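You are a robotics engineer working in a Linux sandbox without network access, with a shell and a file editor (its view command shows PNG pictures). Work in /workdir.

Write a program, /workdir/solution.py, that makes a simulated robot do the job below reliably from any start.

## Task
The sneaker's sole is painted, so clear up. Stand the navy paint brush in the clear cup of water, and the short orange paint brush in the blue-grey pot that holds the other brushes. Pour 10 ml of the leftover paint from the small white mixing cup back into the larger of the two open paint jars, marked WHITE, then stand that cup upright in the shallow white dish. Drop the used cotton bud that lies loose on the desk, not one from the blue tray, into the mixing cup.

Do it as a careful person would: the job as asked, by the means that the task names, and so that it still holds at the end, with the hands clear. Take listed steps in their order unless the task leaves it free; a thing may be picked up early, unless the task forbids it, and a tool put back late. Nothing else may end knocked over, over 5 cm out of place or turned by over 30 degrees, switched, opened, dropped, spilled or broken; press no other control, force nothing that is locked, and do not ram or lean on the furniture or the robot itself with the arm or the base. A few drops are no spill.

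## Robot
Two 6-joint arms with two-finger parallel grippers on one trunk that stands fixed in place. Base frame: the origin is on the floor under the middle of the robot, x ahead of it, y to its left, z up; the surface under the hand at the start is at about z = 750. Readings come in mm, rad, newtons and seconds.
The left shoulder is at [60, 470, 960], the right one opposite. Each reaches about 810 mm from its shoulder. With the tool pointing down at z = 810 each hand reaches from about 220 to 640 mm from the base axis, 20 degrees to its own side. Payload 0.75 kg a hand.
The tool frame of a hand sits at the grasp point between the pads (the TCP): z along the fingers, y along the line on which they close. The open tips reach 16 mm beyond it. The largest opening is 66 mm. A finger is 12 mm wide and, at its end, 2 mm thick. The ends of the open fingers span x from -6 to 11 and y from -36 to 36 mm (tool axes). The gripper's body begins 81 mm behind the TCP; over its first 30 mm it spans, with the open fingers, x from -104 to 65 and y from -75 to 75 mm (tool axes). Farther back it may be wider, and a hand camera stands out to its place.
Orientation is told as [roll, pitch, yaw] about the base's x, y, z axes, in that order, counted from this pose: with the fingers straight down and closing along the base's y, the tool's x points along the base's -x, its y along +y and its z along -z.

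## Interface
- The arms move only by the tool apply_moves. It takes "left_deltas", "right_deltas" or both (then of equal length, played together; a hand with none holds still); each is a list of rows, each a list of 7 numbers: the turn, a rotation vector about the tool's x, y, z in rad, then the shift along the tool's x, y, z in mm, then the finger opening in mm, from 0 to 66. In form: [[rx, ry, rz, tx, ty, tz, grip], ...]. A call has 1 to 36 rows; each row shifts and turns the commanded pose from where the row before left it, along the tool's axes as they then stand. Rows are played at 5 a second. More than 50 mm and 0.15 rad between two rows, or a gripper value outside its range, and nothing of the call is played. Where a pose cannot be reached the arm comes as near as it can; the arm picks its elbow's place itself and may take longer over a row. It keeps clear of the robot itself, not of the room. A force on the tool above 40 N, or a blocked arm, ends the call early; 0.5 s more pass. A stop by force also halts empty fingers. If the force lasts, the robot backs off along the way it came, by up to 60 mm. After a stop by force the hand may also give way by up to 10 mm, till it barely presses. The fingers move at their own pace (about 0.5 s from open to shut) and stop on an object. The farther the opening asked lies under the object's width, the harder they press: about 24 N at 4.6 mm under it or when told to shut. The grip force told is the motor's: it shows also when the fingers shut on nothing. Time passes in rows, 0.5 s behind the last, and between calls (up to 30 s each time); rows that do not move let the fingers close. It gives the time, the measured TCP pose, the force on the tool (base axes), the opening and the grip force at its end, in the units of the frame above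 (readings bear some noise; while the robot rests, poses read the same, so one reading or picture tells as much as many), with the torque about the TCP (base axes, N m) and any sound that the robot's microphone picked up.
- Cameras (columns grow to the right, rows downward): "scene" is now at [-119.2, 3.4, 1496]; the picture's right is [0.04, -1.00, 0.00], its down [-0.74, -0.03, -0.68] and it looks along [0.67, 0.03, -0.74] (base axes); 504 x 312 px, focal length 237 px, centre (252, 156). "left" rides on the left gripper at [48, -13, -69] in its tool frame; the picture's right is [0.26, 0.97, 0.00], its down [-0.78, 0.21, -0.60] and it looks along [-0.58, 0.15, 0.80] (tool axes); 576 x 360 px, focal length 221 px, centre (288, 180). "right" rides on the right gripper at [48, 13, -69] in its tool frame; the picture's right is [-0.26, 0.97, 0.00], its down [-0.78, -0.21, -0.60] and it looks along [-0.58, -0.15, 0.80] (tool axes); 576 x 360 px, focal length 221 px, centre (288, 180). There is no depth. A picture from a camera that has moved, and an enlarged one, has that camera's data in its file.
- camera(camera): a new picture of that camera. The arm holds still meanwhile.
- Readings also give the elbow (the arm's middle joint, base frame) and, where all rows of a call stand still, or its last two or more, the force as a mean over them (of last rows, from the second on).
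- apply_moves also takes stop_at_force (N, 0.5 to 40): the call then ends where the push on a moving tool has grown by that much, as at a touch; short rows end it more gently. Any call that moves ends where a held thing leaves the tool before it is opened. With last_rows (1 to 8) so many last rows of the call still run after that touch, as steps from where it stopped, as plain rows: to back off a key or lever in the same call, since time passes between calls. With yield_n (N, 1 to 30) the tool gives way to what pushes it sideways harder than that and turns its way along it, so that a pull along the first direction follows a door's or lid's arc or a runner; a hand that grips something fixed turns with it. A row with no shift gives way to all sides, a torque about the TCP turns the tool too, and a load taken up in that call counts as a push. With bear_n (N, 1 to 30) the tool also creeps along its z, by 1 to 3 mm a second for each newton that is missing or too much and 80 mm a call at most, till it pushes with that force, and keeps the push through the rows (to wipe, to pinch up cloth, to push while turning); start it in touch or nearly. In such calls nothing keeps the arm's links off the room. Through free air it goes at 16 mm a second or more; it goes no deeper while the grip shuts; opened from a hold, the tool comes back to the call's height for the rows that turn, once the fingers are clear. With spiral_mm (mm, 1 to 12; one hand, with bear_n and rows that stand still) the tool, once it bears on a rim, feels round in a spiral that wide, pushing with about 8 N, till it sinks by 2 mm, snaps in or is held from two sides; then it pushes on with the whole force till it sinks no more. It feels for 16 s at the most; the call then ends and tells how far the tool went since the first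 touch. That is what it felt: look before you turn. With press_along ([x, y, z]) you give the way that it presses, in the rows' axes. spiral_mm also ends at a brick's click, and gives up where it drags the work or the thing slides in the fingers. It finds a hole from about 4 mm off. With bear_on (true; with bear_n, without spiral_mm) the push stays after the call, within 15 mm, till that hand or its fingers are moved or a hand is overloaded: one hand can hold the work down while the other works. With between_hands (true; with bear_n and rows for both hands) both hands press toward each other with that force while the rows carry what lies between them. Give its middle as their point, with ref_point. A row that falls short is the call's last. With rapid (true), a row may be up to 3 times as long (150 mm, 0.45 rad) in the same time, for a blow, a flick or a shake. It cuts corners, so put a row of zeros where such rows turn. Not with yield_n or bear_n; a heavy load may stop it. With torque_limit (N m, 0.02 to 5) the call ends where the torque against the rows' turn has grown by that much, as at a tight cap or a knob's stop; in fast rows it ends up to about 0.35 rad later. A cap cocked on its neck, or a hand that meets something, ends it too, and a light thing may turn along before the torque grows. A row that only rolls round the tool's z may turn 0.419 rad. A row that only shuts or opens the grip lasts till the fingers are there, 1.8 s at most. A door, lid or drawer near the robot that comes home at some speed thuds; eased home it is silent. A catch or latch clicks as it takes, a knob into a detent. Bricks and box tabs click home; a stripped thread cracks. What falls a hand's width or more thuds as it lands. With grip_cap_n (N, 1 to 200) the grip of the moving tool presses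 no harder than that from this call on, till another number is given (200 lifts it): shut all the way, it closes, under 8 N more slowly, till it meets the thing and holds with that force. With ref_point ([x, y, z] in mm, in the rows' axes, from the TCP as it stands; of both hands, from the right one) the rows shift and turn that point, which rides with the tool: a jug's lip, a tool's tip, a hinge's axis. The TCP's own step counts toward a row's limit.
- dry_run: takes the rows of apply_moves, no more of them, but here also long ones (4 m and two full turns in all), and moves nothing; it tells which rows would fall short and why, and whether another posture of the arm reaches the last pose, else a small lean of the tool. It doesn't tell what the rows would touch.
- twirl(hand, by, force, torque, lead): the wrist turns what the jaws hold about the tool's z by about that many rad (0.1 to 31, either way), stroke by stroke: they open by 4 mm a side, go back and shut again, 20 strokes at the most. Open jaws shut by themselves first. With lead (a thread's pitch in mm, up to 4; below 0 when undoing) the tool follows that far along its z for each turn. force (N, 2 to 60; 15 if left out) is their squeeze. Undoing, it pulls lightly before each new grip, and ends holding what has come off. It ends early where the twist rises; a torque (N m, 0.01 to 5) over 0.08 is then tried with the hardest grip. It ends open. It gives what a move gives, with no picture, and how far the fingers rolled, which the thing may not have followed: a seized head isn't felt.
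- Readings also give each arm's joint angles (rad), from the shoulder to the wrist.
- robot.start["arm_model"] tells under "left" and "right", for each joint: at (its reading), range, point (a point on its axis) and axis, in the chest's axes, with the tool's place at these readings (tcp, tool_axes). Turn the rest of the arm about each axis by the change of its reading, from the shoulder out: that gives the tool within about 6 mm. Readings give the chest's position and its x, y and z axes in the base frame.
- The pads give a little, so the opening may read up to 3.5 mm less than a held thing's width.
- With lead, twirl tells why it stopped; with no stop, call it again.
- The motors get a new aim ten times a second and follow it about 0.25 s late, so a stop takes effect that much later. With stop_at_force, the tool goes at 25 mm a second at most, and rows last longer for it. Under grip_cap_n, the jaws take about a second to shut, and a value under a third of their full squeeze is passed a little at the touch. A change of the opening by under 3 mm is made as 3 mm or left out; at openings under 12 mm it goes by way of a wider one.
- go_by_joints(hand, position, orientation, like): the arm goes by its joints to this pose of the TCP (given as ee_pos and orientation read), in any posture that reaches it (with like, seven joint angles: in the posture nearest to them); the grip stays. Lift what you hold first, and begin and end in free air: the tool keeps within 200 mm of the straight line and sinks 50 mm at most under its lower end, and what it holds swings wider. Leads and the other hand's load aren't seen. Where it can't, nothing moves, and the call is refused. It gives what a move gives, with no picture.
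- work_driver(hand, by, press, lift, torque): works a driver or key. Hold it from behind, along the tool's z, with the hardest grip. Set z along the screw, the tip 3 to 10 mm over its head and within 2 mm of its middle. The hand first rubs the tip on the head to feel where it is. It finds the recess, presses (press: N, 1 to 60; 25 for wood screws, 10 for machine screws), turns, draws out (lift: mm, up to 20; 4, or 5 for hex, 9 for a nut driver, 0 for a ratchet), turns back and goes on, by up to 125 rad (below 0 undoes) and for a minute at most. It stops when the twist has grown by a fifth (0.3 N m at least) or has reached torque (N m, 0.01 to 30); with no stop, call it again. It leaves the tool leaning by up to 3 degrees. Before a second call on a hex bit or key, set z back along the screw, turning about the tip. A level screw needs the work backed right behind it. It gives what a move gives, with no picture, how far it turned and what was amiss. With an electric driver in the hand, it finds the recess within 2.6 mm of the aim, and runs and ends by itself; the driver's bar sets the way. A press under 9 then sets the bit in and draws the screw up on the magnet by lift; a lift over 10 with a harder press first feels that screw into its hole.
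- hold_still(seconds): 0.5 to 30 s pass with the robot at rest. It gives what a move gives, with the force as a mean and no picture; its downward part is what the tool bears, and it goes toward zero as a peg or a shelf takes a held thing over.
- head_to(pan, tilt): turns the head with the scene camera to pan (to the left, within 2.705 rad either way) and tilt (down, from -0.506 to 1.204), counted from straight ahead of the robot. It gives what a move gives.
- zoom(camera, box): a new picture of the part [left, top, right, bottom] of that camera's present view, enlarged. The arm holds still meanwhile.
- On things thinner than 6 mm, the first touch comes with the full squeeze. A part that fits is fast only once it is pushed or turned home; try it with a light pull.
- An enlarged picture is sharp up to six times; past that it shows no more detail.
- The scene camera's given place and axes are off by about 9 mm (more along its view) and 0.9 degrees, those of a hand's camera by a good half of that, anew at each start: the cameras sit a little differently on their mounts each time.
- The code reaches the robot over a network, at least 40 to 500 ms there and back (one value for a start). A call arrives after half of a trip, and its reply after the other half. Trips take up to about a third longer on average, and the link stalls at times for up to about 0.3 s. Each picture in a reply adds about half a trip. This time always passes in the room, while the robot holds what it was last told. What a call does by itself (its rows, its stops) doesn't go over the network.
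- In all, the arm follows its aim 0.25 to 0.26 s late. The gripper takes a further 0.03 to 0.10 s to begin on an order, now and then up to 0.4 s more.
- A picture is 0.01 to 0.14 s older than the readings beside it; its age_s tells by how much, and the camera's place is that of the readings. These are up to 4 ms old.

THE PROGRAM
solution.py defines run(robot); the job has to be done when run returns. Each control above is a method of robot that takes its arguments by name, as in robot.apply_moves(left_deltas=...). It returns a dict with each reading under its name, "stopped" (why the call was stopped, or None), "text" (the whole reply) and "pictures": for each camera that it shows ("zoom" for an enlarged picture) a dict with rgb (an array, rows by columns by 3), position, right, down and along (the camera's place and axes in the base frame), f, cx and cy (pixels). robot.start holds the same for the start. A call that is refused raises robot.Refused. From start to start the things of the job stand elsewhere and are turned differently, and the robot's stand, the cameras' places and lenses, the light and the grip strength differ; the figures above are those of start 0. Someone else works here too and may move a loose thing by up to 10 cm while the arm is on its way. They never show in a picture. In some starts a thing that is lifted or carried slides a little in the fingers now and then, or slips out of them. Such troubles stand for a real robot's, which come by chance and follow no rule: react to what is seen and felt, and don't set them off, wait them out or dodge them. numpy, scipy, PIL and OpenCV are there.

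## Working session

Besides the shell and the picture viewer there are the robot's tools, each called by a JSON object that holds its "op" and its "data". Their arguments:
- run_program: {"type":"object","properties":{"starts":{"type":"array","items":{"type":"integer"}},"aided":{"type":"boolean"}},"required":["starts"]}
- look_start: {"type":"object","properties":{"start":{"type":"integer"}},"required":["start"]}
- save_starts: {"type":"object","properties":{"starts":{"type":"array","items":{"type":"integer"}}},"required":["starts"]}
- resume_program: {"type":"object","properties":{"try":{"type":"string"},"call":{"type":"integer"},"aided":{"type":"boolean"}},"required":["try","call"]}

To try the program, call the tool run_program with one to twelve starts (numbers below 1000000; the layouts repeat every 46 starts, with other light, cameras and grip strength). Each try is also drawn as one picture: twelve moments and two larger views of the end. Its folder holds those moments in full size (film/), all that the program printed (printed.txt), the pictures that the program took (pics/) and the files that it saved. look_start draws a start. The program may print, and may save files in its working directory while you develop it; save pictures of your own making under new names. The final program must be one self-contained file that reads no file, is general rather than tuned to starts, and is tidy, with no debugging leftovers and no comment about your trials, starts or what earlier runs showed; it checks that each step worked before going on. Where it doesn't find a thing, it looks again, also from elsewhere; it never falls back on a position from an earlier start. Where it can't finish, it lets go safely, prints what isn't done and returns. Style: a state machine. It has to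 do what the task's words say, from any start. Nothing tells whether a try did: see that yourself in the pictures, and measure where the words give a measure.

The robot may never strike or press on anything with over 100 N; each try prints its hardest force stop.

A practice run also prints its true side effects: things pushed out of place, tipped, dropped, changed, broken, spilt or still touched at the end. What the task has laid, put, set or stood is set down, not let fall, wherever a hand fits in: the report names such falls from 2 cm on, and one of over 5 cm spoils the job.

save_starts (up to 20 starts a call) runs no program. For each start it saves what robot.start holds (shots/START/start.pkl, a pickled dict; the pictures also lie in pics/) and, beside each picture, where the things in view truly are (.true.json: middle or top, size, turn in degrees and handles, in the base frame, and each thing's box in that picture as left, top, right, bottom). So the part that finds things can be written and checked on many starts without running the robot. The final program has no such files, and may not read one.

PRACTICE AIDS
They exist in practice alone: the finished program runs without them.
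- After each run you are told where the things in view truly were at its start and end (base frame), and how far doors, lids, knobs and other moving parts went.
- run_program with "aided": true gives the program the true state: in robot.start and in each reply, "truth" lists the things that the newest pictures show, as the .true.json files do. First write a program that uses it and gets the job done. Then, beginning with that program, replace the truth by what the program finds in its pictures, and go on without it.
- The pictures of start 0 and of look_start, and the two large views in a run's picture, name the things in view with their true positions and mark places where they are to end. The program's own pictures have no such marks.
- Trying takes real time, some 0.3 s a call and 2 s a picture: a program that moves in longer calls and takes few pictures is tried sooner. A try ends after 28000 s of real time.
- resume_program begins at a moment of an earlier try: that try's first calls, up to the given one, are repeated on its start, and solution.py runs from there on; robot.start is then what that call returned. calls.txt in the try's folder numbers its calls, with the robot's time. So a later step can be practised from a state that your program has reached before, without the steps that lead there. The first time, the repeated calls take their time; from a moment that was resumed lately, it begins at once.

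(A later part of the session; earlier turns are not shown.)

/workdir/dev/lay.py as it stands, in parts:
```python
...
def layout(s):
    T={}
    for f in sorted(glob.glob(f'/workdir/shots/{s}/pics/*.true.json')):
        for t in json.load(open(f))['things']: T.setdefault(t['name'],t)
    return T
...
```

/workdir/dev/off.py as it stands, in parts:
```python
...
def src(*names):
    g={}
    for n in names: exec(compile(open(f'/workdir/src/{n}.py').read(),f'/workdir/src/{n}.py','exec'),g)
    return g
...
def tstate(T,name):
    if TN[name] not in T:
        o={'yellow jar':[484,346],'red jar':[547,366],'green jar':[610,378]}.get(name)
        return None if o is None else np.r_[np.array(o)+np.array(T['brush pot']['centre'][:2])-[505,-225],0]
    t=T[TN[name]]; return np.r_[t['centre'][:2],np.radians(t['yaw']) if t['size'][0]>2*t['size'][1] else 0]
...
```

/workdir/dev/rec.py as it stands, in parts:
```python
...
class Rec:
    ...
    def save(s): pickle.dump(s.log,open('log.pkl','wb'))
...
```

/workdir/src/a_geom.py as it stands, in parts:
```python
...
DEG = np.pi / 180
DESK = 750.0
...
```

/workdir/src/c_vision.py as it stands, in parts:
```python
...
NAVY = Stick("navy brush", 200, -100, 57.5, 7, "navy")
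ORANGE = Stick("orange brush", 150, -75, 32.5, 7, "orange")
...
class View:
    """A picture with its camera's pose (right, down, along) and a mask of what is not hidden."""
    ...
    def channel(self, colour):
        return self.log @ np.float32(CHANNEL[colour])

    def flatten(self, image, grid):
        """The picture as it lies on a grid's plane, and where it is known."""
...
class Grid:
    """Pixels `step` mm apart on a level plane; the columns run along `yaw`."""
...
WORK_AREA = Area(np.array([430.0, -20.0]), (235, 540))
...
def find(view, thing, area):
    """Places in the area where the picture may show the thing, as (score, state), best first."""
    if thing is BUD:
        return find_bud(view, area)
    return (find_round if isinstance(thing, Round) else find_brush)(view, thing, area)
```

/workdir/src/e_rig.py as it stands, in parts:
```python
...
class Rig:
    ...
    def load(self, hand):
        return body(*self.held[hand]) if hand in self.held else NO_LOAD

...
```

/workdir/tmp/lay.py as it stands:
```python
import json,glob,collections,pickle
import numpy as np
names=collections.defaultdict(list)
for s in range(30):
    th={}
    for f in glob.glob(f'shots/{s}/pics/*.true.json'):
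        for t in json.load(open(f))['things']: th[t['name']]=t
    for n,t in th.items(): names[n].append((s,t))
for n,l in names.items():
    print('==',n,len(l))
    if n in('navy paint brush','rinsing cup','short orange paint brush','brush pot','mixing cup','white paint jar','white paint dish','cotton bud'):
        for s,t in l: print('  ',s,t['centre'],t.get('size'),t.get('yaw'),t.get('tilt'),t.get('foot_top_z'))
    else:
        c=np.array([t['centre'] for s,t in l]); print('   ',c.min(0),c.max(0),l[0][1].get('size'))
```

View /workdir/tmp/a.png

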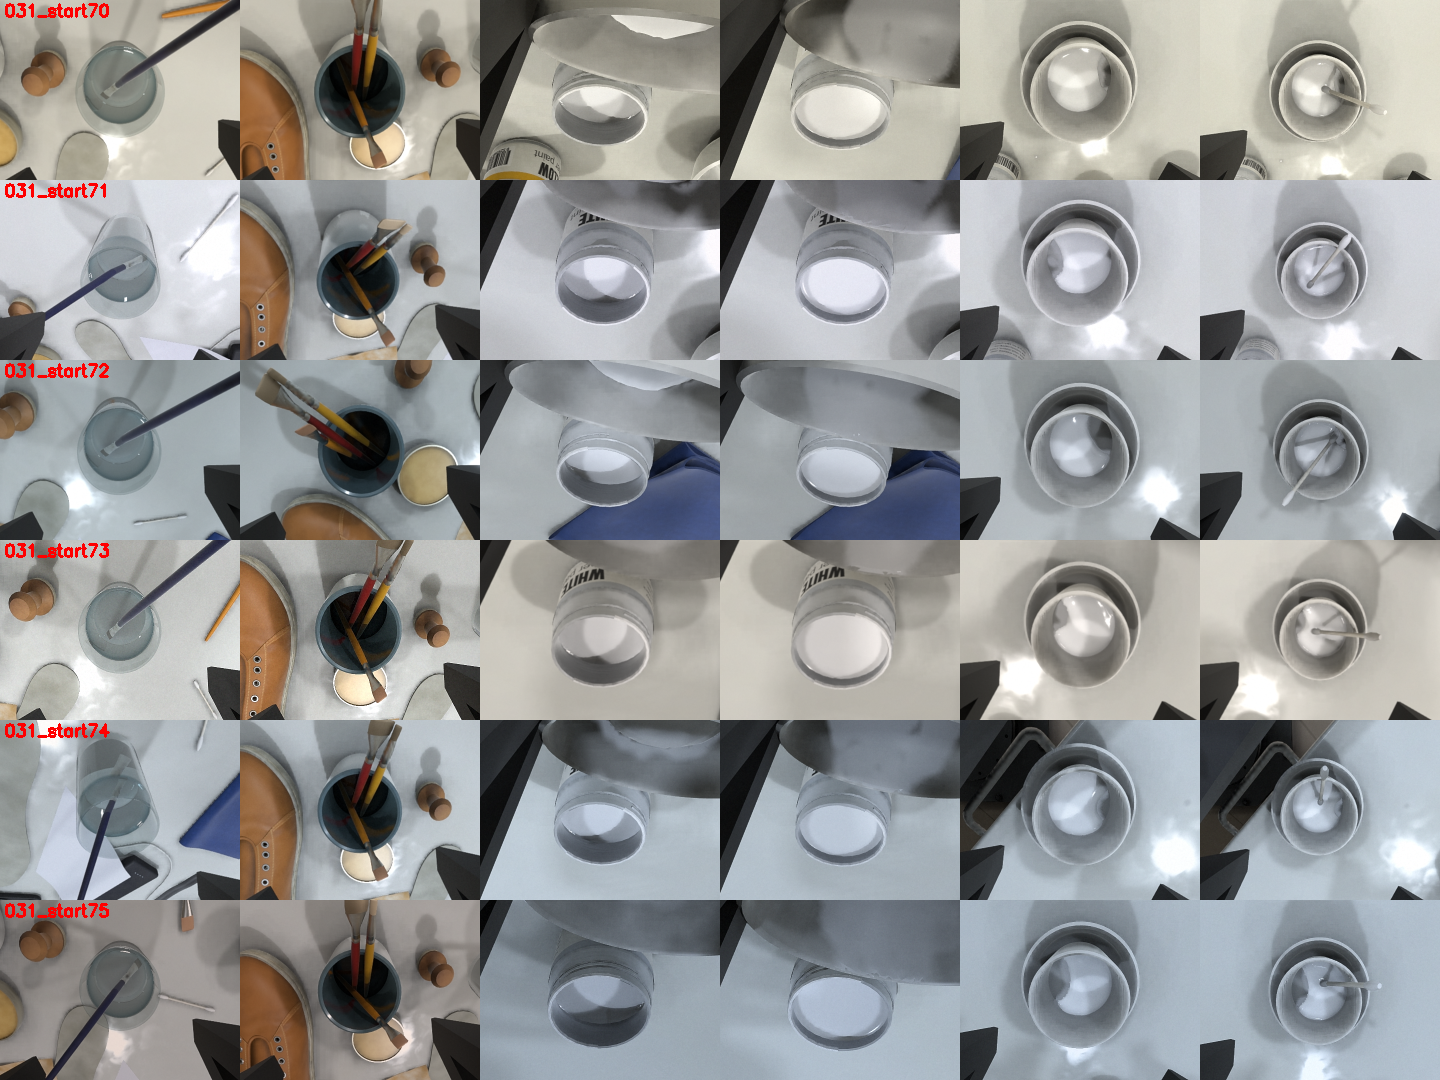

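{"op": "run_program", "data": {"starts": [30,31,32,33,34,35,36,37]}}

```text
start 30: the program ran to its end; ended at 473 s after 330 calls; force stops 0; side effects: none; picture: runs/032_start30/film.png
truly, at the start (base frame, mm): navy paint brush middle [276.0, -355.0, 753.0], turned 118.0 degrees; rinsing cup middle [439.0, -106.0, 793.0], turned 56.0 degrees; short orange paint brush middle [235.0, -71.0, 753.0], turned -39.0 degrees; brush pot middle [455.0, -275.0, 800.0], turned 180.0 degrees; mixing cup middle [381.0, 125.0, 773.0], turned -180.0 degrees; white paint jar middle [310.0, 128.0, 771.0], turned 104.0 degrees; white paint dish middle [348.0, 249.0, 764.0], turned 82.0 degrees; cotton bud middle [498.0, -21.0, 752.0], turned -42.0 degrees; yellow paint brush middle [434.0, -269.0, 837.0], turned -178.0 degrees; wax dauber middle [442.0, -192.0, 785.0], turned -180.0 degrees; yellow jar cap middle [434.0, 296.0, 789.0], turned -90.0 degrees; yellow paint jar middle [434.0, 296.0, 771.0], turned -90.0 degrees; folded cleaning cloth middle [505.0, 160.0, 753.0], its own corners [[567.0, 230.0, 751.0], [560.0, 231.0, 753.0], [561.0, 227.0, 754.0], [565.0, 223.0, 756.0]], 27% lying open; red jar cap middle [497.0, 316.0, 789.0], turned -90.0 degrees; black jar cap middle [436.0, 372.0, 789.0], turned -90.0 degrees; red paint jar middle [497.0, 316.0, 771.0], turned -90.0 degrees
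truly, at the end (base frame, mm): navy paint brush middle [408.0, -102.0, 842.0], turned -8.0 degrees; rinsing cup middle [439.0, -106.0, 793.0], turned 56.0 degrees; brush pot middle [455.0, -275.0, 800.0], turned 180.0 degrees; mixing cup middle [349.0, 251.0, 780.0], turned -120.0 degrees; white paint jar middle [310.0, 128.0, 771.0], turned 104.0 degrees; white paint dish middle [348.0, 249.0, 764.0], turned 82.0 degrees; cotton bud middle [336.0, 265.0, 799.0], turned -46.0 degrees; black jar cap middle [436.0, 372.0, 789.0], turned -90.0 degrees; black paint jar middle [436.0, 372.0, 771.0], turned -90.0 degrees; yellow jar cap middle [434.0, 296.0, 789.0], turned -90.0 degrees; sponge middle [470.0, 580.0, 766.0]; yellow paint jar middle [434.0, 296.0, 771.0], turned -90.0 degrees; red jar cap middle [497.0, 316.0, 789.0], turned -90.0 degrees; kitchen scale tare button middle [454.0, -655.0, 769.0], slid to -0.0 (shut 0.0, open 2.0); small spray bottle middle [480.0, 720.0, 862.0], turned -150.0 degrees; red paint jar middle [497.0, 316.0, 771.0], turned -90.0 degrees
truly, parts that move: kitchen scale tare button slides from 0 (shut) to 2 (open) mm: -0 at the start, -0 to -0 on the way, -0 at the end
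by its level the jar has got 9.7 ml

start 31: the program ran to its end; ended at 567 s after 405 calls; force stops 0; side effects: none; picture: runs/032_start31/film.png
truly, at the start (base frame, mm): navy paint brush middle [234.0, -338.0, 753.0], turned -72.0 degrees; rinsing cup middle [456.0, -160.0, 793.0], turned 104.0 degrees; short orange paint brush middle [322.0, -135.0, 753.0], turned -44.0 degrees; brush pot middle [505.0, -325.0, 800.0], turned 180.0 degrees; mixing cup middle [298.0, 41.0, 773.0], turned 30.0 degrees; white paint jar middle [439.0, 174.0, 771.0], turned -104.0 degrees; white paint dish middle [246.0, 314.0, 764.0], turned -153.0 degrees; yellow paint brush middle [484.0, -319.0, 837.0], turned -178.0 degrees; yellow jar cap middle [484.0, 246.0, 789.0], turned -90.0 degrees; yellow paint jar middle [484.0, 246.0, 771.0], turned -90.0 degrees; wax dauber middle [492.0, -242.0, 785.0], turned 180.0 degrees; folded cleaning cloth middle [555.0, 110.0, 753.0], its own corners [[617.0, 180.0, 751.0], [610.0, 180.0, 753.0], [611.0, 176.0, 754.0], [615.0, 173.0, 756.0]], 27% lying open; black jar cap middle [486.0, 322.0, 789.0], turned -90.0 degrees; red jar cap middle [547.0, 266.0, 789.0], turned -90.0 degrees
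truly, at the end (base frame, mm): navy paint brush middle [425.0, -168.0, 844.0], turned 11.0 degrees; rinsing cup middle [456.0, -160.0, 793.0], turned 104.0 degrees; short orange paint brush middle [521.0, -321.0, 822.0], turned 69.0 degrees; brush pot middle [505.0, -325.0, 800.0], turned 180.0 degrees; mixing cup middle [263.0, 239.0, 780.0], turned 60.0 degrees; white paint jar middle [439.0, 174.0, 771.0], turned -104.0 degrees; white paint dish middle [262.0, 238.0, 764.0], turned -157.0 degrees; cotton bud middle [273.0, 257.0, 800.0], turned -123.0 degrees; black jar cap middle [486.0, 322.0, 789.0], turned -90.0 degrees; sponge middle [520.0, 530.0, 766.0]; small spray bottle middle [530.0, 670.0, 862.0], turned -150.0 degrees; black paint jar middle [486.0, 322.0, 771.0], turned -90.0 degrees; yellow jar cap middle [484.0, 246.0, 789.0], turned -90.0 degrees; yellow paint jar middle [484.0, 246.0, 771.0], turned -90.0 degrees; wax dauber middle [492.0, -242.0, 785.0], turned 180.0 degrees; red jar cap middle [547.0, 266.0, 789.0], turned -90.0 degrees
truly, parts that move: middle desk drawer slides from 0 (shut) to 220 (open) mm: 0 at the start, 0 to 0 on the way, 0 at the end; small spray bottle trigger turns from 0 (shut) to 20 (open) degrees: -0 at the start, -0 to -0 on the way, -0 at the end; right desk drawer slides from 0 (shut) to 220 (open) mm: 0 at the start, 0 to 0 on the way, 0 at the end
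trouble: the navy brush does not show where it was expected
by its level the jar has got 9.4 ml

start 32: the program ran to its end; ended at 598 s after 385 calls; force stops 0; side effects: none; picture: runs/032_start32/film.png
truly, at the start (base frame, mm): navy paint brush middle [315.0, -383.0, 753.0], turned 101.0 degrees; rinsing cup middle [503.0, -91.0, 793.0], turned 97.0 degrees; short orange paint brush middle [283.0, -205.0, 753.0], turned 153.0 degrees; brush pot middle [505.0, -325.0, 800.0], turned 180.0 degrees; mixing cup middle [355.0, 146.0, 773.0], turned -13.0 degrees; white paint jar middle [310.0, 58.0, 771.0], turned 83.0 degrees; white paint dish middle [241.0, 256.0, 764.0], turned 28.0 degrees; yellow jar cap middle [484.0, 246.0, 789.0], turned -90.0 degrees; yellow paint jar middle [484.0, 246.0, 771.0], turned -90.0 degrees; folded cleaning cloth middle [555.0, 110.0, 753.0], its own corners [[617.0, 180.0, 751.0], [610.0, 180.0, 753.0], [611.0, 176.0, 754.0], [615.0, 173.0, 756.0]], 27% lying open; red paint brush middle [484.0, -332.0, 838.0], turned 179.0 degrees; yellow paint brush middle [484.0, -319.0, 837.0], turned -178.0 degrees; red jar cap middle [547.0, 266.0, 789.0], turned -90.0 degrees; black jar cap middle [486.0, 322.0, 789.0], turned -90.0 degrees; red paint jar middle [547.0, 266.0, 771.0], turned -90.0 degrees; black paint jar middle [486.0, 322.0, 771.0], turned -90.0 degrees
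truly, at the end (base frame, mm): navy paint brush middle [472.0, -98.0, 842.0], turned 8.0 degrees; rinsing cup middle [503.0, -91.0, 793.0], turned 97.0 degrees; short orange paint brush middle [521.0, -320.0, 822.0], turned 73.0 degrees; brush pot middle [505.0, -325.0, 800.0], turned 180.0 degrees; mixing cup middle [240.0, 256.0, 780.0], turned -179.0 degrees; white paint jar middle [310.0, 58.0, 771.0], turned 83.0 degrees; white paint dish middle [241.0, 256.0, 764.0], turned 28.0 degrees; cotton bud middle [248.0, 273.0, 800.0], turned 56.0 degrees; black jar cap middle [486.0, 322.0, 789.0], turned -90.0 degrees; sponge middle [520.0, 530.0, 766.0]; small spray bottle middle [530.0, 670.0, 862.0], turned -150.0 degrees; black paint jar middle [486.0, 322.0, 771.0], turned -90.0 degrees; yellow jar cap middle [484.0, 246.0, 789.0], turned -90.0 degrees; wax dauber middle [492.0, -242.0, 785.0], turned 180.0 degrees; yellow paint jar middle [484.0, 246.0, 771.0], turned -90.0 degrees; red jar cap middle [547.0, 266.0, 789.0], turned -90.0 degrees
truly, parts that move: middle desk drawer slides from 0 (shut) to 220 (open) mm: 0 at the start, 0 to 0 on the way, 0 at the end; small spray bottle trigger turns from 0 (shut) to 20 (open) degrees: -0 at the start, -0 to -0 on the way, -0 at the end; right desk drawer slides from 0 (shut) to 220 (open) mm: 0 at the start, 0 to 0 on the way, 0 at the end
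trouble: the right arm was stopped: stopped in row 8 (right hand): the held thing left the tool; the commanded pose is now the measured one
trouble: the navy brush is not in the hand
by its level the jar has got 10.8 ml

start 33: the program ran to its end; ended at 762 s after 433 calls; force stops 0; side effects: none; picture: runs/032_start33/film.png
truly, at the start (base frame, mm): navy paint brush middle [320.0, -200.0, 753.0], turned -91.0 degrees; rinsing cup middle [476.0, -10.0, 793.0], turned 33.0 degrees; short orange paint brush middle [348.0, -109.0, 753.0], turned -91.0 degrees; brush pot middle [505.0, -275.0, 800.0], turned 180.0 degrees; mixing cup middle [336.0, 144.0, 773.0], turned -40.0 degrees; white paint jar middle [327.0, 225.0, 771.0], turned 7.0 degrees; white paint dish middle [351.0, 341.0, 764.0], turned -148.0 degrees; cotton bud middle [574.0, -42.0, 752.0], turned 132.0 degrees; red paint brush middle [485.0, -282.0, 838.0], turned 179.0 degrees; yellow paint brush middle [484.0, -269.0, 837.0], turned -178.0 degrees; wax dauber middle [492.0, -192.0, 785.0], turned 180.0 degrees; yellow jar cap middle [484.0, 296.0, 789.0], turned -90.0 degrees; yellow paint jar middle [484.0, 296.0, 771.0], turned -90.0 degrees; folded cleaning cloth middle [555.0, 160.0, 753.0], its own corners [[617.0, 230.0, 751.0], [610.0, 230.0, 753.0], [611.0, 226.0, 754.0], [615.0, 223.0, 756.0]], 27% lying open; black jar cap middle [486.0, 372.0, 789.0], turned -90.0 degrees; red jar cap middle [547.0, 316.0, 789.0], turned -90.0 degrees
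truly, at the end (base frame, mm): rinsing cup middle [476.0, -10.0, 793.0], turned 33.0 degrees; short orange paint brush middle [521.0, -275.0, 821.0], turned -53.0 degrees; brush pot middle [505.0, -275.0, 800.0], turned 180.0 degrees; mixing cup middle [349.0, 340.0, 780.0], turned -58.0 degrees; white paint jar middle [327.0, 225.0, 771.0], turned 7.0 degrees; white paint dish middle [351.0, 341.0, 764.0], turned -148.0 degrees; cotton bud middle [354.0, 359.0, 799.0], turned -104.0 degrees; red paint brush middle [485.0, -282.0, 838.0], turned 179.0 degrees; black jar cap middle [486.0, 372.0, 789.0], turned -90.0 degrees; yellow paint brush middle [484.0, -271.0, 837.0], turned -178.0 degrees; black paint jar middle [486.0, 372.0, 771.0], turned -90.0 degrees; yellow jar cap middle [484.0, 296.0, 789.0], turned -90.0 degrees; sponge middle [520.0, 580.0, 766.0]; yellow paint jar middle [484.0, 296.0, 771.0], turned -90.0 degrees; red jar cap middle [547.0, 316.0, 789.0], turned -90.0 degrees; small spray bottle middle [530.0, 720.0, 862.0], turned -150.0 degrees
truly, parts that move: middle desk drawer slides from 0 (shut) to 220 (open) mm: 0 at the start, 0 to 0 on the way, 0 at the end; right desk drawer slides from 0 (shut) to 220 (open) mm: 0 at the start, 0 to 0 on the way, 0 at the end; kitchen scale tare button slides from 0 (shut) to 2 (open) mm: -0 at the start, -0 to -0 on the way, -0 at the end
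by its level the jar has got 9.7 ml
trouble: the cotton bud is not in the hand
trouble: the right arm was stopped: stopped in row 1 (right hand): the held thing left the tool; the commanded pose is now the measured one
trouble: the cotton bud is not in the hand

start 34: the program ran to its end; ended at 484 s after 334 calls; force stops 0; side effects: none; picture: runs/032_start34/film.png
truly, at the start (base frame, mm): navy paint brush middle [234.0, -315.0, 753.0], turned 101.0 degrees; rinsing cup middle [471.0, -62.0, 793.0], turned -94.0 degrees; short orange paint brush middle [349.0, 33.0, 753.0], turned -57.0 degrees; brush pot middle [505.0, -275.0, 800.0], turned 180.0 degrees; mixing cup middle [247.0, -2.0, 773.0], turned -129.0 degrees; white paint jar middle [356.0, 135.0, 771.0], turned -87.0 degrees; white paint dish middle [259.0, 156.0, 764.0], turned -90.0 degrees; cotton bud middle [525.0, 42.0, 752.0], turned 45.0 degrees; yellow jar cap middle [484.0, 296.0, 789.0], turned -90.0 degrees; folded cleaning cloth middle [555.0, 160.0, 753.0], its own corners [[617.0, 230.0, 751.0], [610.0, 230.0, 753.0], [611.0, 226.0, 754.0], [615.0, 223.0, 756.0]], 27% lying open; yellow paint jar middle [484.0, 296.0, 771.0], turned -90.0 degrees; red paint brush middle [485.0, -282.0, 838.0], turned 179.0 degrees; yellow paint brush middle [484.0, -269.0, 837.0], turned -178.0 degrees; red jar cap middle [547.0, 316.0, 789.0], turned -90.0 degrees; black jar cap middle [486.0, 372.0, 789.0], turned -90.0 degrees; wax dauber middle [492.0, -192.0, 785.0], turned 180.0 degrees
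truly, at the end (base frame, mm): navy paint brush middle [441.0, -75.0, 845.0], turned 21.0 degrees; rinsing cup middle [471.0, -62.0, 793.0], turned -94.0 degrees; short orange paint brush middle [521.0, -275.0, 821.0], turned 56.0 degrees; brush pot middle [505.0, -275.0, 800.0], turned 180.0 degrees; mixing cup middle [260.0, 156.0, 780.0], turned -130.0 degrees; white paint jar middle [356.0, 135.0, 771.0], turned -87.0 degrees; white paint dish middle [259.0, 156.0, 764.0], turned -90.0 degrees; cotton bud middle [253.0, 141.0, 797.0], turned -103.0 degrees; black jar cap middle [486.0, 372.0, 789.0], turned -90.0 degrees; black paint jar middle [486.0, 372.0, 771.0], turned -90.0 degrees; yellow jar cap middle [484.0, 296.0, 789.0], turned -90.0 degrees; sponge middle [520.0, 580.0, 766.0]; yellow paint jar middle [484.0, 296.0, 771.0], turned -90.0 degrees; red jar cap middle [547.0, 316.0, 789.0], turned -90.0 degrees; kitchen scale tare button middle [504.0, -655.0, 769.0], slid to -0.0 (shut 0.0, open 2.0); small spray bottle middle [530.0, 720.0, 862.0], turned -150.0 degrees
truly, parts that move: middle desk drawer slides from 0 (shut) to 220 (open) mm: 0 at the start, 0 to 0 on the way, 0 at the end; right desk drawer slides from 0 (shut) to 220 (open) mm: 0 at the start, 0 to 0 on the way, 0 at the end; small spray bottle trigger turns from 0 (shut) to 20 (open) degrees: -0 at the start, -0 to -0 on the way, -0 at the end; kitchen scale tare button slides from 0 (shut) to 2 (open) mm: -0 at the start, -0 to -0 on the way, -0 at the end
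trouble: the navy brush is not in the hand
by its level the jar has got 9.6 ml

start 35: the program ran to its end; ended at 615 s after 339 calls; force stops 0; side effects: none; picture: runs/032_start35/film.png
truly, at the start (base frame, mm): navy paint brush middle [291.0, -300.0, 753.0], turned 4.0 degrees; rinsing cup middle [464.0, -32.0, 793.0], turned 73.0 degrees; short orange paint brush middle [325.0, -205.0, 753.0], turned -113.0 degrees; brush pot middle [505.0, -325.0, 800.0], turned 180.0 degrees; mixing cup middle [368.0, 113.0, 773.0], turned 50.0 degrees; white paint jar middle [351.0, 220.0, 771.0], turned 139.0 degrees; white paint dish middle [252.0, 119.0, 764.0], turned -20.0 degrees; cotton bud middle [590.0, -37.0, 752.0], turned -97.0 degrees; yellow paint brush middle [484.0, -319.0, 837.0], turned -178.0 degrees; wax dauber middle [492.0, -242.0, 785.0], turned 180.0 degrees; open wax tin middle [590.0, -295.0, 760.0], turned 180.0 degrees; yellow jar cap middle [484.0, 246.0, 789.0], turned -90.0 degrees; yellow paint jar middle [484.0, 246.0, 771.0], turned -90.0 degrees; black jar cap middle [486.0, 322.0, 789.0], turned -90.0 degrees; red jar cap middle [547.0, 266.0, 789.0], turned -90.0 degrees; black paint jar middle [486.0, 322.0, 771.0], turned -90.0 degrees
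truly, at the end (base frame, mm): navy paint brush middle [472.0, -2.0, 842.0], turned -105.0 degrees; rinsing cup middle [464.0, -32.0, 793.0], turned 73.0 degrees; brush pot middle [505.0, -325.0, 800.0], turned 180.0 degrees; mixing cup middle [273.0, 58.0, 780.0], turned -100.0 degrees; white paint jar middle [351.0, 220.0, 771.0], turned 139.0 degrees; white paint dish middle [273.0, 57.0, 764.0], turned -22.0 degrees; black jar cap middle [486.0, 322.0, 789.0], turned -90.0 degrees; sponge middle [520.0, 530.0, 766.0]; black paint jar middle [486.0, 322.0, 771.0], turned -90.0 degrees; small spray bottle middle [530.0, 670.0, 862.0], turned -150.0 degrees; yellow jar cap middle [484.0, 246.0, 789.0], turned -90.0 degrees; yellow paint jar middle [484.0, 246.0, 771.0], turned -90.0 degrees; wax dauber middle [492.0, -242.0, 785.0], turned 180.0 degrees; red jar cap middle [547.0, 266.0, 789.0], turned -90.0 degrees; right desk drawer middle [309.0, -535.0, 633.0], slid to 0.0 (shut 0.0, open 220.0); brown sneaker middle [629.0, -435.0, 801.0], turned -176.0 degrees
truly, parts that move: middle desk drawer slides from 0 (shut) to 220 (open) mm: 0 at the start, 0 to 0 on the way, 0 at the end; small spray bottle trigger turns from 0 (shut) to 20 (open) degrees: -0 at the start, -0 to -0 on the way, -0 at the end; right desk drawer slides from 0 (shut) to 220 (open) mm: 0 at the start, 0 to 0 on the way, 0 at the end
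by its level the jar has got 9.5 ml

start 36: the program ran to its end; ended at 453 s after 296 calls; force stops 0; side effects: none; picture: runs/032_start36/film.png
truly, at the start (base frame, mm): navy paint brush middle [288.0, -313.0, 753.0], turned 137.0 degrees; rinsing cup middle [437.0, -160.0, 793.0], turned -177.0 degrees; short orange paint brush middle [309.0, -118.0, 753.0], turned -56.0 degrees; brush pot middle [455.0, -325.0, 800.0], turned 180.0 degrees; mixing cup middle [226.0, 47.0, 773.0], turned 0.0 degrees; white paint jar middle [359.0, 22.0, 771.0], turned 54.0 degrees; white paint dish middle [223.0, 330.0, 764.0], turned -114.0 degrees; red paint brush middle [434.0, -332.0, 838.0], turned 179.0 degrees; wax dauber middle [442.0, -242.0, 785.0], turned 180.0 degrees; yellow jar cap middle [434.0, 246.0, 789.0], turned -90.0 degrees; yellow paint jar middle [434.0, 246.0, 771.0], turned -90.0 degrees; folded cleaning cloth middle [505.0, 110.0, 753.0], its own corners [[567.0, 180.0, 751.0], [560.0, 180.0, 753.0], [561.0, 176.0, 754.0], [565.0, 173.0, 756.0]], 27% lying open; red jar cap middle [497.0, 266.0, 789.0], turned -90.0 degrees; black jar cap middle [436.0, 322.0, 789.0], turned -90.0 degrees; red paint jar middle [497.0, 266.0, 771.0], turned -90.0 degrees; black paint jar middle [436.0, 322.0, 771.0], turned -90.0 degrees
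truly, at the end (base frame, mm): navy paint brush middle [463.0, -178.0, 842.0], turned 147.0 degrees; rinsing cup middle [437.0, -160.0, 793.0], turned -177.0 degrees; short orange paint brush middle [472.0, -323.0, 822.0], turned 64.0 degrees; brush pot middle [455.0, -325.0, 800.0], turned 180.0 degrees; mixing cup middle [227.0, 332.0, 780.0], turned 43.0 degrees; white paint jar middle [359.0, 22.0, 771.0], turned 54.0 degrees; white paint dish middle [224.0, 330.0, 764.0], turned -114.0 degrees; cotton bud middle [225.0, 352.0, 800.0], turned 89.0 degrees; black jar cap middle [436.0, 322.0, 789.0], turned -90.0 degrees; sponge middle [470.0, 530.0, 766.0]; small spray bottle middle [480.0, 670.0, 862.0], turned -150.0 degrees; black paint jar middle [436.0, 322.0, 771.0], turned -90.0 degrees; yellow jar cap middle [434.0, 246.0, 789.0], turned -90.0 degrees; wax dauber middle [442.0, -242.0, 785.0], turned 180.0 degrees; red jar cap middle [497.0, 266.0, 789.0], turned -90.0 degrees; yellow paint jar middle [434.0, 246.0, 771.0], turned -90.0 degrees
by its level the jar has got 10.9 ml

start 37: the program ran to its end; ended at 504 s after 323 calls; force stops 0; side effects: none; picture: runs/032_start37/film.png
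truly, at the start (base frame, mm): navy paint brush middle [398.0, -436.0, 753.0], turned -91.0 degrees; rinsing cup middle [461.0, -122.0, 793.0], turned 165.0 degrees; short orange paint brush middle [333.0, -73.0, 753.0], turned 93.0 degrees; brush pot middle [505.0, -325.0, 800.0], turned 180.0 degrees; mixing cup middle [227.0, -8.0, 773.0], turned 85.0 degrees; white paint jar middle [387.0, 125.0, 771.0], turned 13.0 degrees; white paint dish middle [287.0, 169.0, 764.0], turned 97.0 degrees; cotton bud middle [568.0, -26.0, 752.0], turned -130.0 degrees; red paint brush middle [484.0, -332.0, 838.0], turned 179.0 degrees; yellow paint brush middle [484.0, -319.0, 837.0], turned -178.0 degrees; wax dauber middle [492.0, -242.0, 785.0], turned 180.0 degrees; open wax tin middle [590.0, -295.0, 760.0], turned 180.0 degrees; brown sneaker middle [629.0, -435.0, 801.0], turned -176.0 degrees; yellow jar cap middle [484.0, 246.0, 789.0], turned -90.0 degrees; folded cleaning cloth middle [555.0, 110.0, 753.0], its own corners [[617.0, 180.0, 751.0], [610.0, 180.0, 753.0], [611.0, 176.0, 754.0], [615.0, 173.0, 756.0]], 27% lying open; yellow paint jar middle [484.0, 246.0, 771.0], turned -90.0 degrees
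truly, at the end (base frame, mm): navy paint brush middle [441.0, -99.0, 842.0], turned -50.0 degrees; rinsing cup middle [461.0, -122.0, 793.0], turned 165.0 degrees; short orange paint brush middle [521.0, -324.0, 822.0], turned 58.0 degrees; brush pot middle [505.0, -325.0, 800.0], turned 180.0 degrees; mixing cup middle [287.0, 171.0, 780.0], turned 102.0 degrees; white paint jar middle [387.0, 125.0, 771.0], turned 13.0 degrees; white paint dish middle [287.0, 169.0, 764.0], turned 97.0 degrees; cotton bud middle [292.0, 189.0, 799.0], turned 61.0 degrees; black jar cap middle [486.0, 322.0, 789.0], turned -90.0 degrees; sponge middle [520.0, 530.0, 766.0]; black paint jar middle [486.0, 322.0, 771.0], turned -90.0 degrees; small spray bottle middle [530.0, 670.0, 862.0], turned -150.0 degrees; yellow jar cap middle [484.0, 246.0, 789.0], turned -90.0 degrees; yellow paint jar middle [484.0, 246.0, 771.0], turned -90.0 degrees; wax dauber middle [492.0, -242.0, 785.0], turned 180.0 degrees; red jar cap middle [547.0, 266.0, 789.0], turned -90.0 degrees
truly, parts that move: middle desk drawer slides from 0 (shut) to 220 (open) mm: 0 at the start, 0 to 0 on the way, 0 at the end; right desk drawer slides from 0 (shut) to 220 (open) mm: 0 at the start, 0 to 0 on the way, 0 at the end; small spray bottle trigger turns from 0 (shut) to 20 (open) degrees: -0 at the start, -0 to -0 on the way, -0 at the end
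by its level the jar has got 10.5 ml
trouble: the right arm was stopped: stopped in row 4 (right hand): the held thing left the tool; the commanded pose is now the measured one
trouble: the cotton bud is not in the hand
```

```bash
cd /workdir && ./py tmp/sheet2.py 032_start3{0,1,2,3,4,5,6,7}
```

```text
(no output)
```

View /workdir/tmp/a.png

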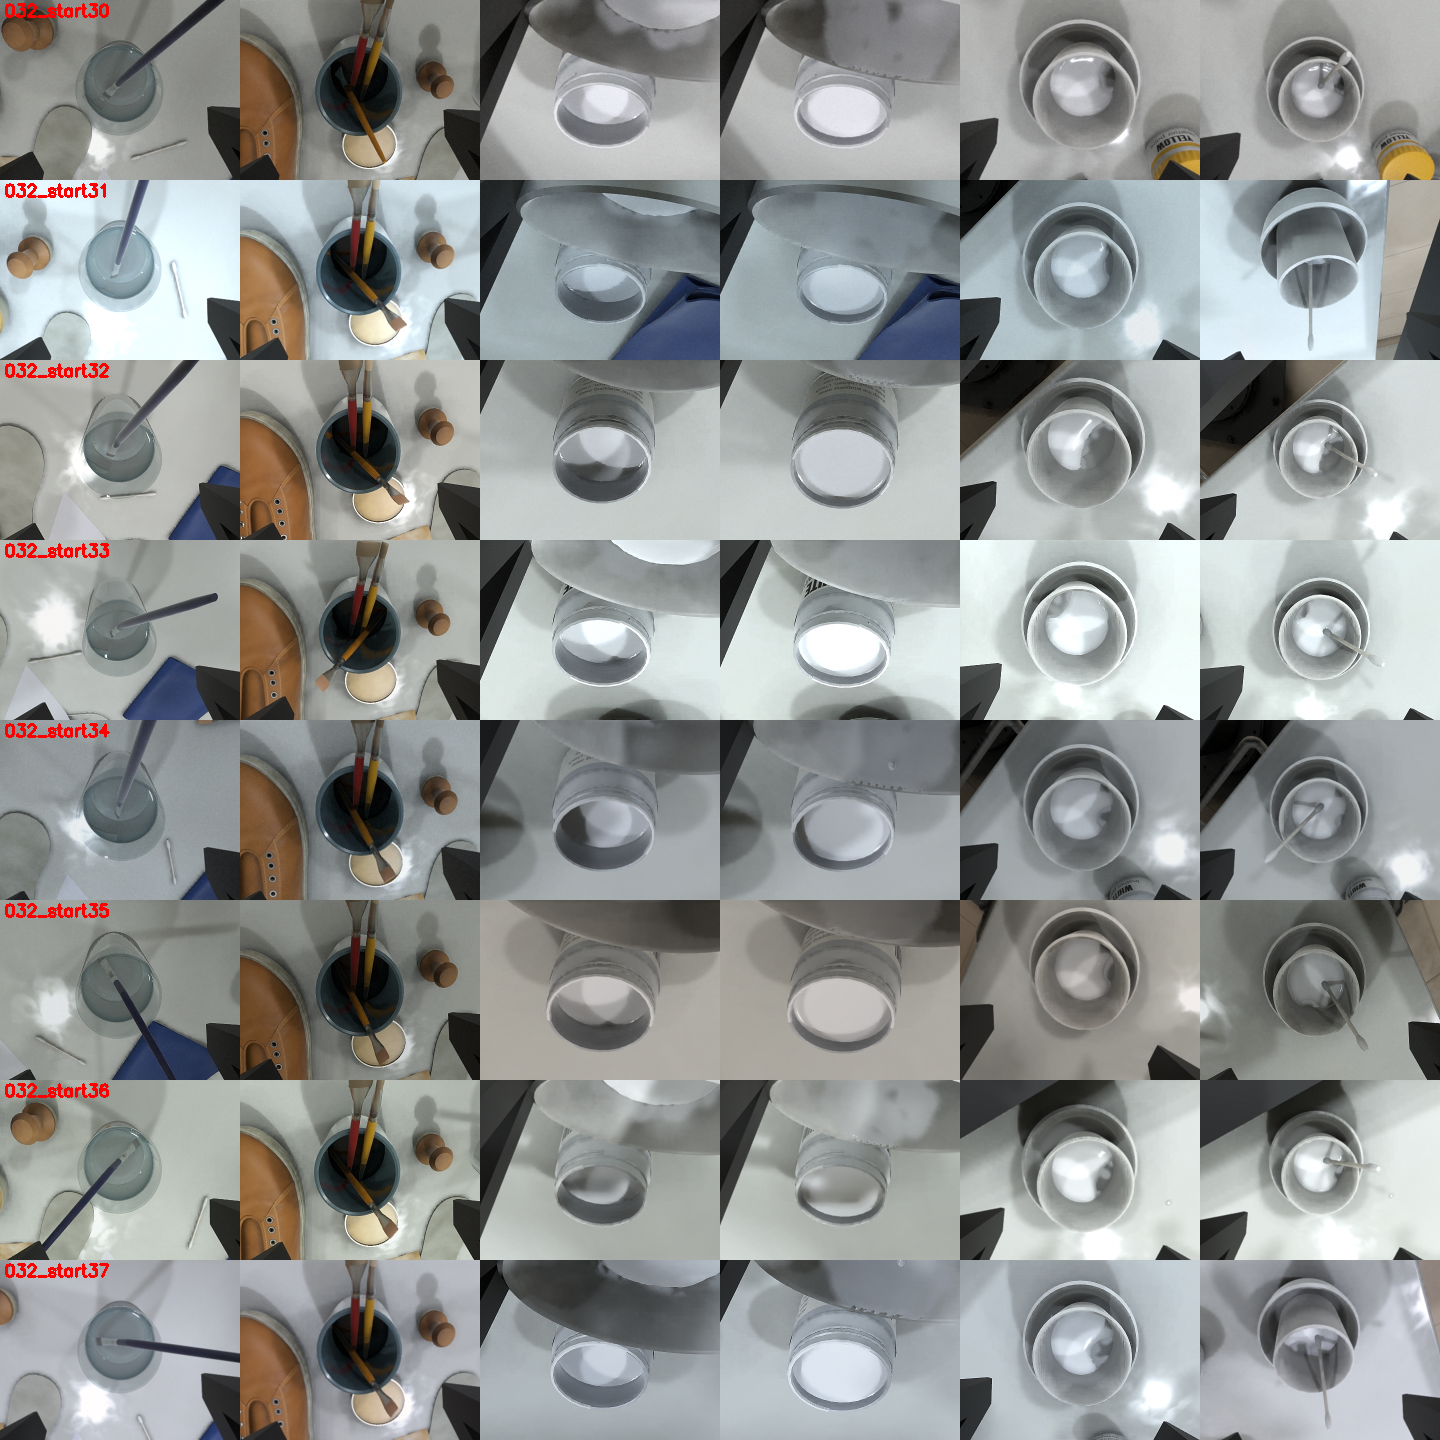

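```bash
cd /workdir && cat > tmp/idx.py <<'EOF'
import sys,glob,json,numpy as np
r=sys.argv[1]
P=[(f,json.load(open(f[:-3]+'json'))) for f in sorted(glob.glob(f'runs/{r}/pics/*.png'),key=lambda f:int(f.split('/')[-1].split('_')[0]))]
o=[];n=0
for f,j in P:
    k=f.split('/')[-1][:-4]
    if j['position'][2]>1300:
        if not n: o.append('H'+k.split('_')[0])
        n+=1
    else:
        if n: o[-1]+='x%d'%n; n=0
        o.append(k.split('_')[0]+k.split('_')[1][0]+('(%d,%d,%d)'%tuple(j['position']) if 'zoom' not in k else ''))
print(' '.join(o))
EOF
./py tmp/idx.py 032_start30 | cut -c1-2200; cat dev/off.py | head -40
```

```text
H000x1 000l(218,101,1157) 000r(219,-101,1155) H005x7 015l(285,236,1065) 019l(372,179,1066) 022l(345,184,1060) 026l(355,233,1064) H030x6 039r(270,-237,1063) 042r(327,-211,1067) 046r(328,-186,1057) 050r(330,-165,1061) H054x6 063l(272,284,931) 064z 068l(345,315,883) 069z 073l(280,209,881) 074z 078l(238,193,941) 079z 083l(327,192,900) 084z 088l(231,106,897) 089z 093l(302,181,946) 094z 097l(388,193,905) 098z 102l(306,93,904) 103z 109r(352,-172,1007) 110z 114r(368,-76,961) 115z 119r(447,-182,969) 120z 124r(391,-291,1075) 125z 128r(420,-86,964) 129z 133r(322,-462,852) 150r(320,-459,866) 155r(403,-126,1083) H156x2 165r(390,-136,1032) 166z H170x6 179r(234,-51,897) 198r(259,-52,911) 202r(282,-97,897) H210x6 219r(281,-195,837) 236r(272,-195,851) 240r(502,-325,1077) H241x2 250r(392,-289,1073) 251z H255x6 263l(439,173,864) 271l(437,172,871) 274l(378,275,871) 277l(363,243,914) 278z 281l(334,196,913) 282z 287l(298,136,914) 290l(296,134,912) 297l(364,245,913) 298z 302l(331,434,856) 306l(334,397,899) 307z 310l(330,331,871) 318l(294,270,928) 319z H323x6 334l(420,29,848) 349l(421,35,856) 353l(322,251,954) H354x2 363l(299,266,966) 364z H367
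# offline helpers
import sys,pickle,glob; sys.path.insert(0,'/workdir/dev')
import vz
from vz import load,pics,mont
import numpy as np, cv2
np.set_printoptions(precision=2,suppress=True,linewidth=200)
def truth(L,first=True):
    T={}
    for n,k,o in L:
        for t in o.get('truth') or []:
            if not first or t['name'] not in T: T[t['name']]=t
    return T
def mosaic(P):
    T=[p for p in P if p['tag']=='tile'][:6]
    m=dict(T[0]); m['rgb']=np.vstack([np.hstack([p['rgb'] for p in T[j*3:j*3+3]]) for j in range(2)]); return m
def src(*names):
    g={}
    for n in names: exec(compile(open(f'/workdir/src/{n}.py').read(),f'/workdir/src/{n}.py','exec'),g)
    return g
TN={'mixing cup':'mixing cup','white paint jar':'white paint jar','white dish':'white paint dish','cup of water':'rinsing cup','brush pot':'brush pot','yellow jar':'yellow paint jar','red jar':'red paint jar','green jar':'green jar cap','navy brush':'navy paint brush','orange brush':'short orange paint brush','cotton bud':'cotton bud'}
def tstate(T,name):
    if TN[name] not in T:
        o={'yellow jar':[484,346],'red jar':[547,366],'green jar':[610,378]}.get(name)
        return None if o is None else np.r_[np.array(o)+np.array(T['brush pot']['centre'][:2])-[505,-225],0]
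    t=T[TN[name]]; return np.r_[t['centre'][:2],np.radians(t['yaw']) if t['size'][0]>2*t['size'][1] else 0]
def hview(G,S,p,h,opening=66):
    v=G['View'](p); m=v.posed(S.mount(h))
    for sd in(1,-1): m.hide(G['finger_corners'](opening,sd),1.5 if h in S.tips else 6)
    return v
def readq(G,st,h):
    from scipy.spatial.transform import Rotation
    return G['inverse'](h,G['frame'](Rotation.from_euler("xyz", st[h + "_orientation"]).as_matrix() @ G['rot_y'](np.pi),st[h+'_ee_pos']))
def draw(G,S,v,shot=None,k=1):
    im=cv2.resize(v.rgb,None,fx=k,fy=k,interpolation=cv2.INTER_CUBIC); m=cv2.resize(v.clear,None,fx=k,fy=k,interpolation=0)==0
    im[...,2][m]=im[...,2][m]//2+60
    used={tuple(s) for s,t in shot.traces} if shot else set()
    for th,sl in S.marks.items():
        uv,z=v.project(G['place'](G['lying_at'](S.x[sl]),th.outline()[0]))
        for u,d in zip(uv,z):
            if d>5 and abs(u).max()<5000: cv2.circle(im,tuple(np.round((u*k-.5)*16).astype(int)),12,(0,220,0) if tuple(sl) in used else (255,0,0),-1,cv2.LINE_AA,4)
```

```bash
cd /workdir && cat > tmp/m.py <<'EOF'
# montage of numbered pictures of a run
import sys,glob,numpy as np,cv2
from PIL import Image
T=[]
for a in sys.argv[1:]:
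    if '_start' in a: r=a; continue
    f=glob.glob(f'runs/{r}/pics/{int(a):03d}_*.png')[0]; im=cv2.resize(np.array(Image.open(f).convert('RGB')),(480,300),interpolation=cv2.INTER_AREA); cv2.putText(im,r[-2:]+':'+a,(4,16),0,.55,(255,0,0),2); T.append(im)
while len(T)%3: T.append(T[0]*0)
Image.fromarray(np.vstack([np.hstack(T[i:i+3]) for i in range(0,len(T),3)])).save('tmp/a.png')
EOF
./py tmp/m.py 032_start30 174 179 198 202 214 219
```

```text
(no output)
```

View /workdir/tmp/a.png

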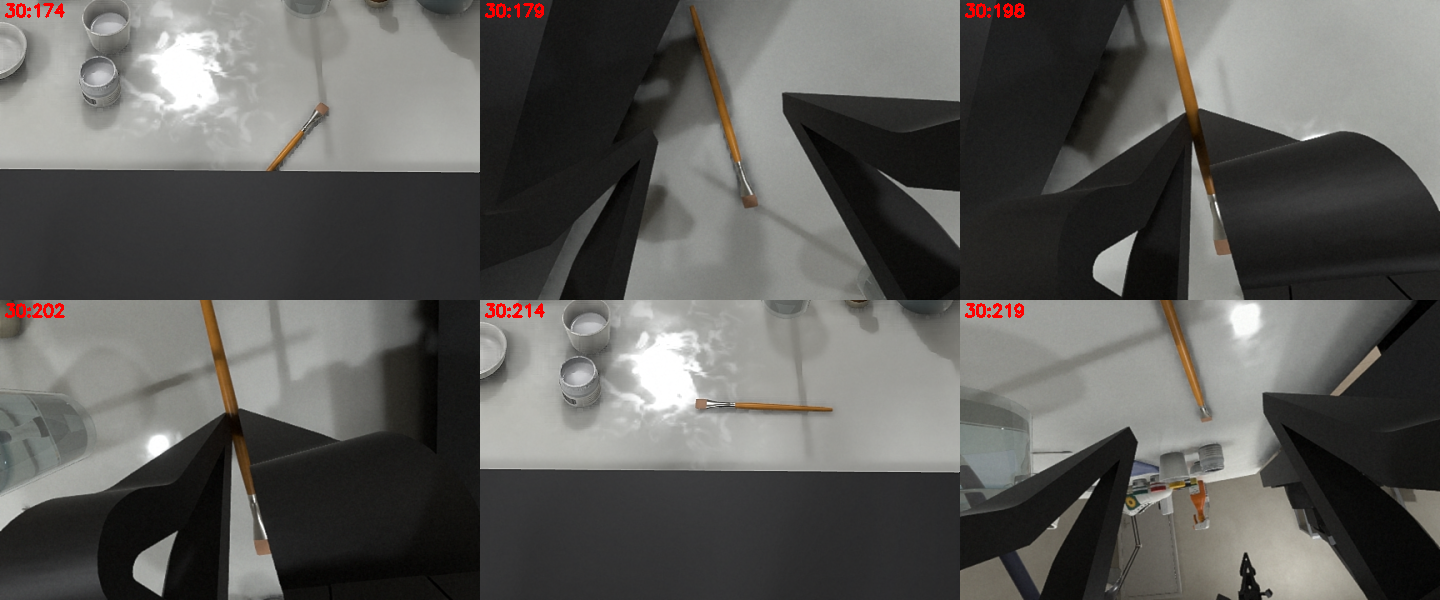

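```bash
cd /workdir && cat > tmp/rp.py <<'EOF'
# pictures of a clean run
from off import *
import json,os
from PIL import Image
G=src('a_geom','b_arm','c_vision','d_survey','e_rig','f_plan','g_gauge'); globals().update(G)
def plist(r): return [(f,json.load(open(f[:-3]+'json'))) for f in sorted(glob.glob(f'/workdir/runs/{r}/pics/*.png'),key=lambda f:int(f.split('/')[-1].split('_')[0]))]
def rd(f,j): return dict(j,rgb=np.array(Image.open(f).convert('RGB')))
def overviews(r):
    P=plist(r); out=[]; cur=[]
    for f,j in P+[(None,None)]:
        if f and j['position'][2]>1300 and 'zoom' in f and not (cur and (j['cx'],j['cy'])==(cur[0][1]['cx'],cur[0][1]['cy'])): cur.append((f,j)); continue
        if len(cur)>=6:
            nx=len({j['cx'] for f,j in cur}); T=[rd(*c) for c in cur]
            if len(T)%nx==0: out.append({**T[0],'n':cur[0][0].split('/')[-1][:3],'rgb':np.vstack([np.hstack([t['rgb'] for t in T[i:i+nx]]) for i in range(0,len(T),nx)])})
        cur=[(f,j)] if f and j['position'][2]>1300 and 'zoom' in f else []
    return out
EOF
cat > tmp/t1.py <<'EOF'
from rp import *
for p in overviews('032_start30')[:5]:
    v=View(p); print(p['n'],[(round(s,2),(st*[1,1,1/DEG]).round()) for s,st in find(v,ORANGE,WORK_AREA)][:1])
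v=View(overviews('032_start30')[0]); thing=ORANGE
s,st=find(v,ORANGE,WORK_AREA)[0]
image=v.channel('orange')
flat, known = v.flatten(image, Grid(st, DESK + thing.level, (170, 8), 0.5, st[2]))
ground = np.minimum(flat[0], flat[-1]); depth = np.median((flat - ground).max(0)[260:420])
widths = 0.5 * np.clip(2 * (flat - ground) / max(depth, 0.1) - 0.5, 0, 1).sum(0)
usable = known.all(0) & (np.maximum(flat[0], flat[-1]) < np.median(ground) + depth / 2)
print(depth, widths[::12].round(0), usable[::12]*1)
EOF
./py tmp/t1.py
```

```text
006 [(np.float32(0.75), array([220., -65., 138.]))]
030 [(np.float32(0.75), array([220., -65., 138.]))]
054 [(np.float32(0.75), array([220., -65., 138.]))]
170 [(np.float32(0.76), array([220., -65., 138.]))]
210 [(np.float32(1.0), array([274., -71.,  88.]))]
1.326088 [0. 0. 0. 0. 0. 0. 0. 0. 0. 0. 0. 0. 0. 0. 0. 0. 1. 0. 1. 0. 1. 1. 0. 5. 6. 6. 6. 6. 6. 6. 7. 7. 5. 2. 0. 0. 0. 0. 0. 0. 0. 0. 0. 0. 0. 0. 0. 0. 0. 0. 0. 0. 0. 0. 0. 0. 0.] [1 1 1 1 1 1 1 1 1 1 1 1 1 1 1 1 1 1 1 1 1 1 1 1 1 1 1 1 1 1 1 1 1 1 1 1 1 1 1 1 1 1 1 1 1 1 1 1 1 1 1 1 1 1 1 1 1]
```

```bash
cd /workdir && cat > tmp/t2.py <<'EOF'
from rp import *
import lay
X={30:((276,-355,118),(235,-71,-39)),31:((234,-338,-72),(322,-135,-44)),32:((315,-383,101),(283,-205,153)),33:((320,-200,-91),(348,-109,-91)),34:((234,-315,101),(349,33,-57)),35:((291,-300,4),(325,-205,-113)),36:((288,-313,137),(309,-118,-56)),37:((398,-436,-91),(333,-73,93))}
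D=[]
for d in sorted(glob.glob('/workdir/runs/0[123]*_start*')):
    r=d.split('/')[-1]; s=int(r.split('start')[1])%46
    if int(r[:3])<14: continue
    try: O=overviews(r)
    except Exception as e: continue
    if not O or int(O[0]['n'])>10: continue
    v=View(O[0])
    for k,th in enumerate((NAVY,ORANGE)):
        t=np.array(X[s][k])*[1,1,DEG] if s in X else tstate(lay.layout(s),th.name)
        F=find(v,th,WORK_AREA)
        if F and np.linalg.norm(F[0][1][:2]-t[:2])<70: D.append((r,k,O[0],F[0][1],t))
        else: print('miss',r,th.name,F[:1],t)
pickle.dump(D,open('/workdir/tmp/dirs.pkl','wb')); print(len(D))
print([(r,k) for r,k,p,st,t in D if np.cos(st[2]-t[2])<0])
EOF
time ./py tmp/t2.py
```

```text
miss 032_start31 navy brush [(np.float32(0.9614313), array([ 342.21, -156.26,    5.52]))] [ 234.   -338.     -1.26]
153
[('019_start9', 1), ('020_start9', 1), ('025_start55', 1), ('032_start30', 1)]
real	4m31.823s
user	5m37.493s
sys	0m10.067s
```

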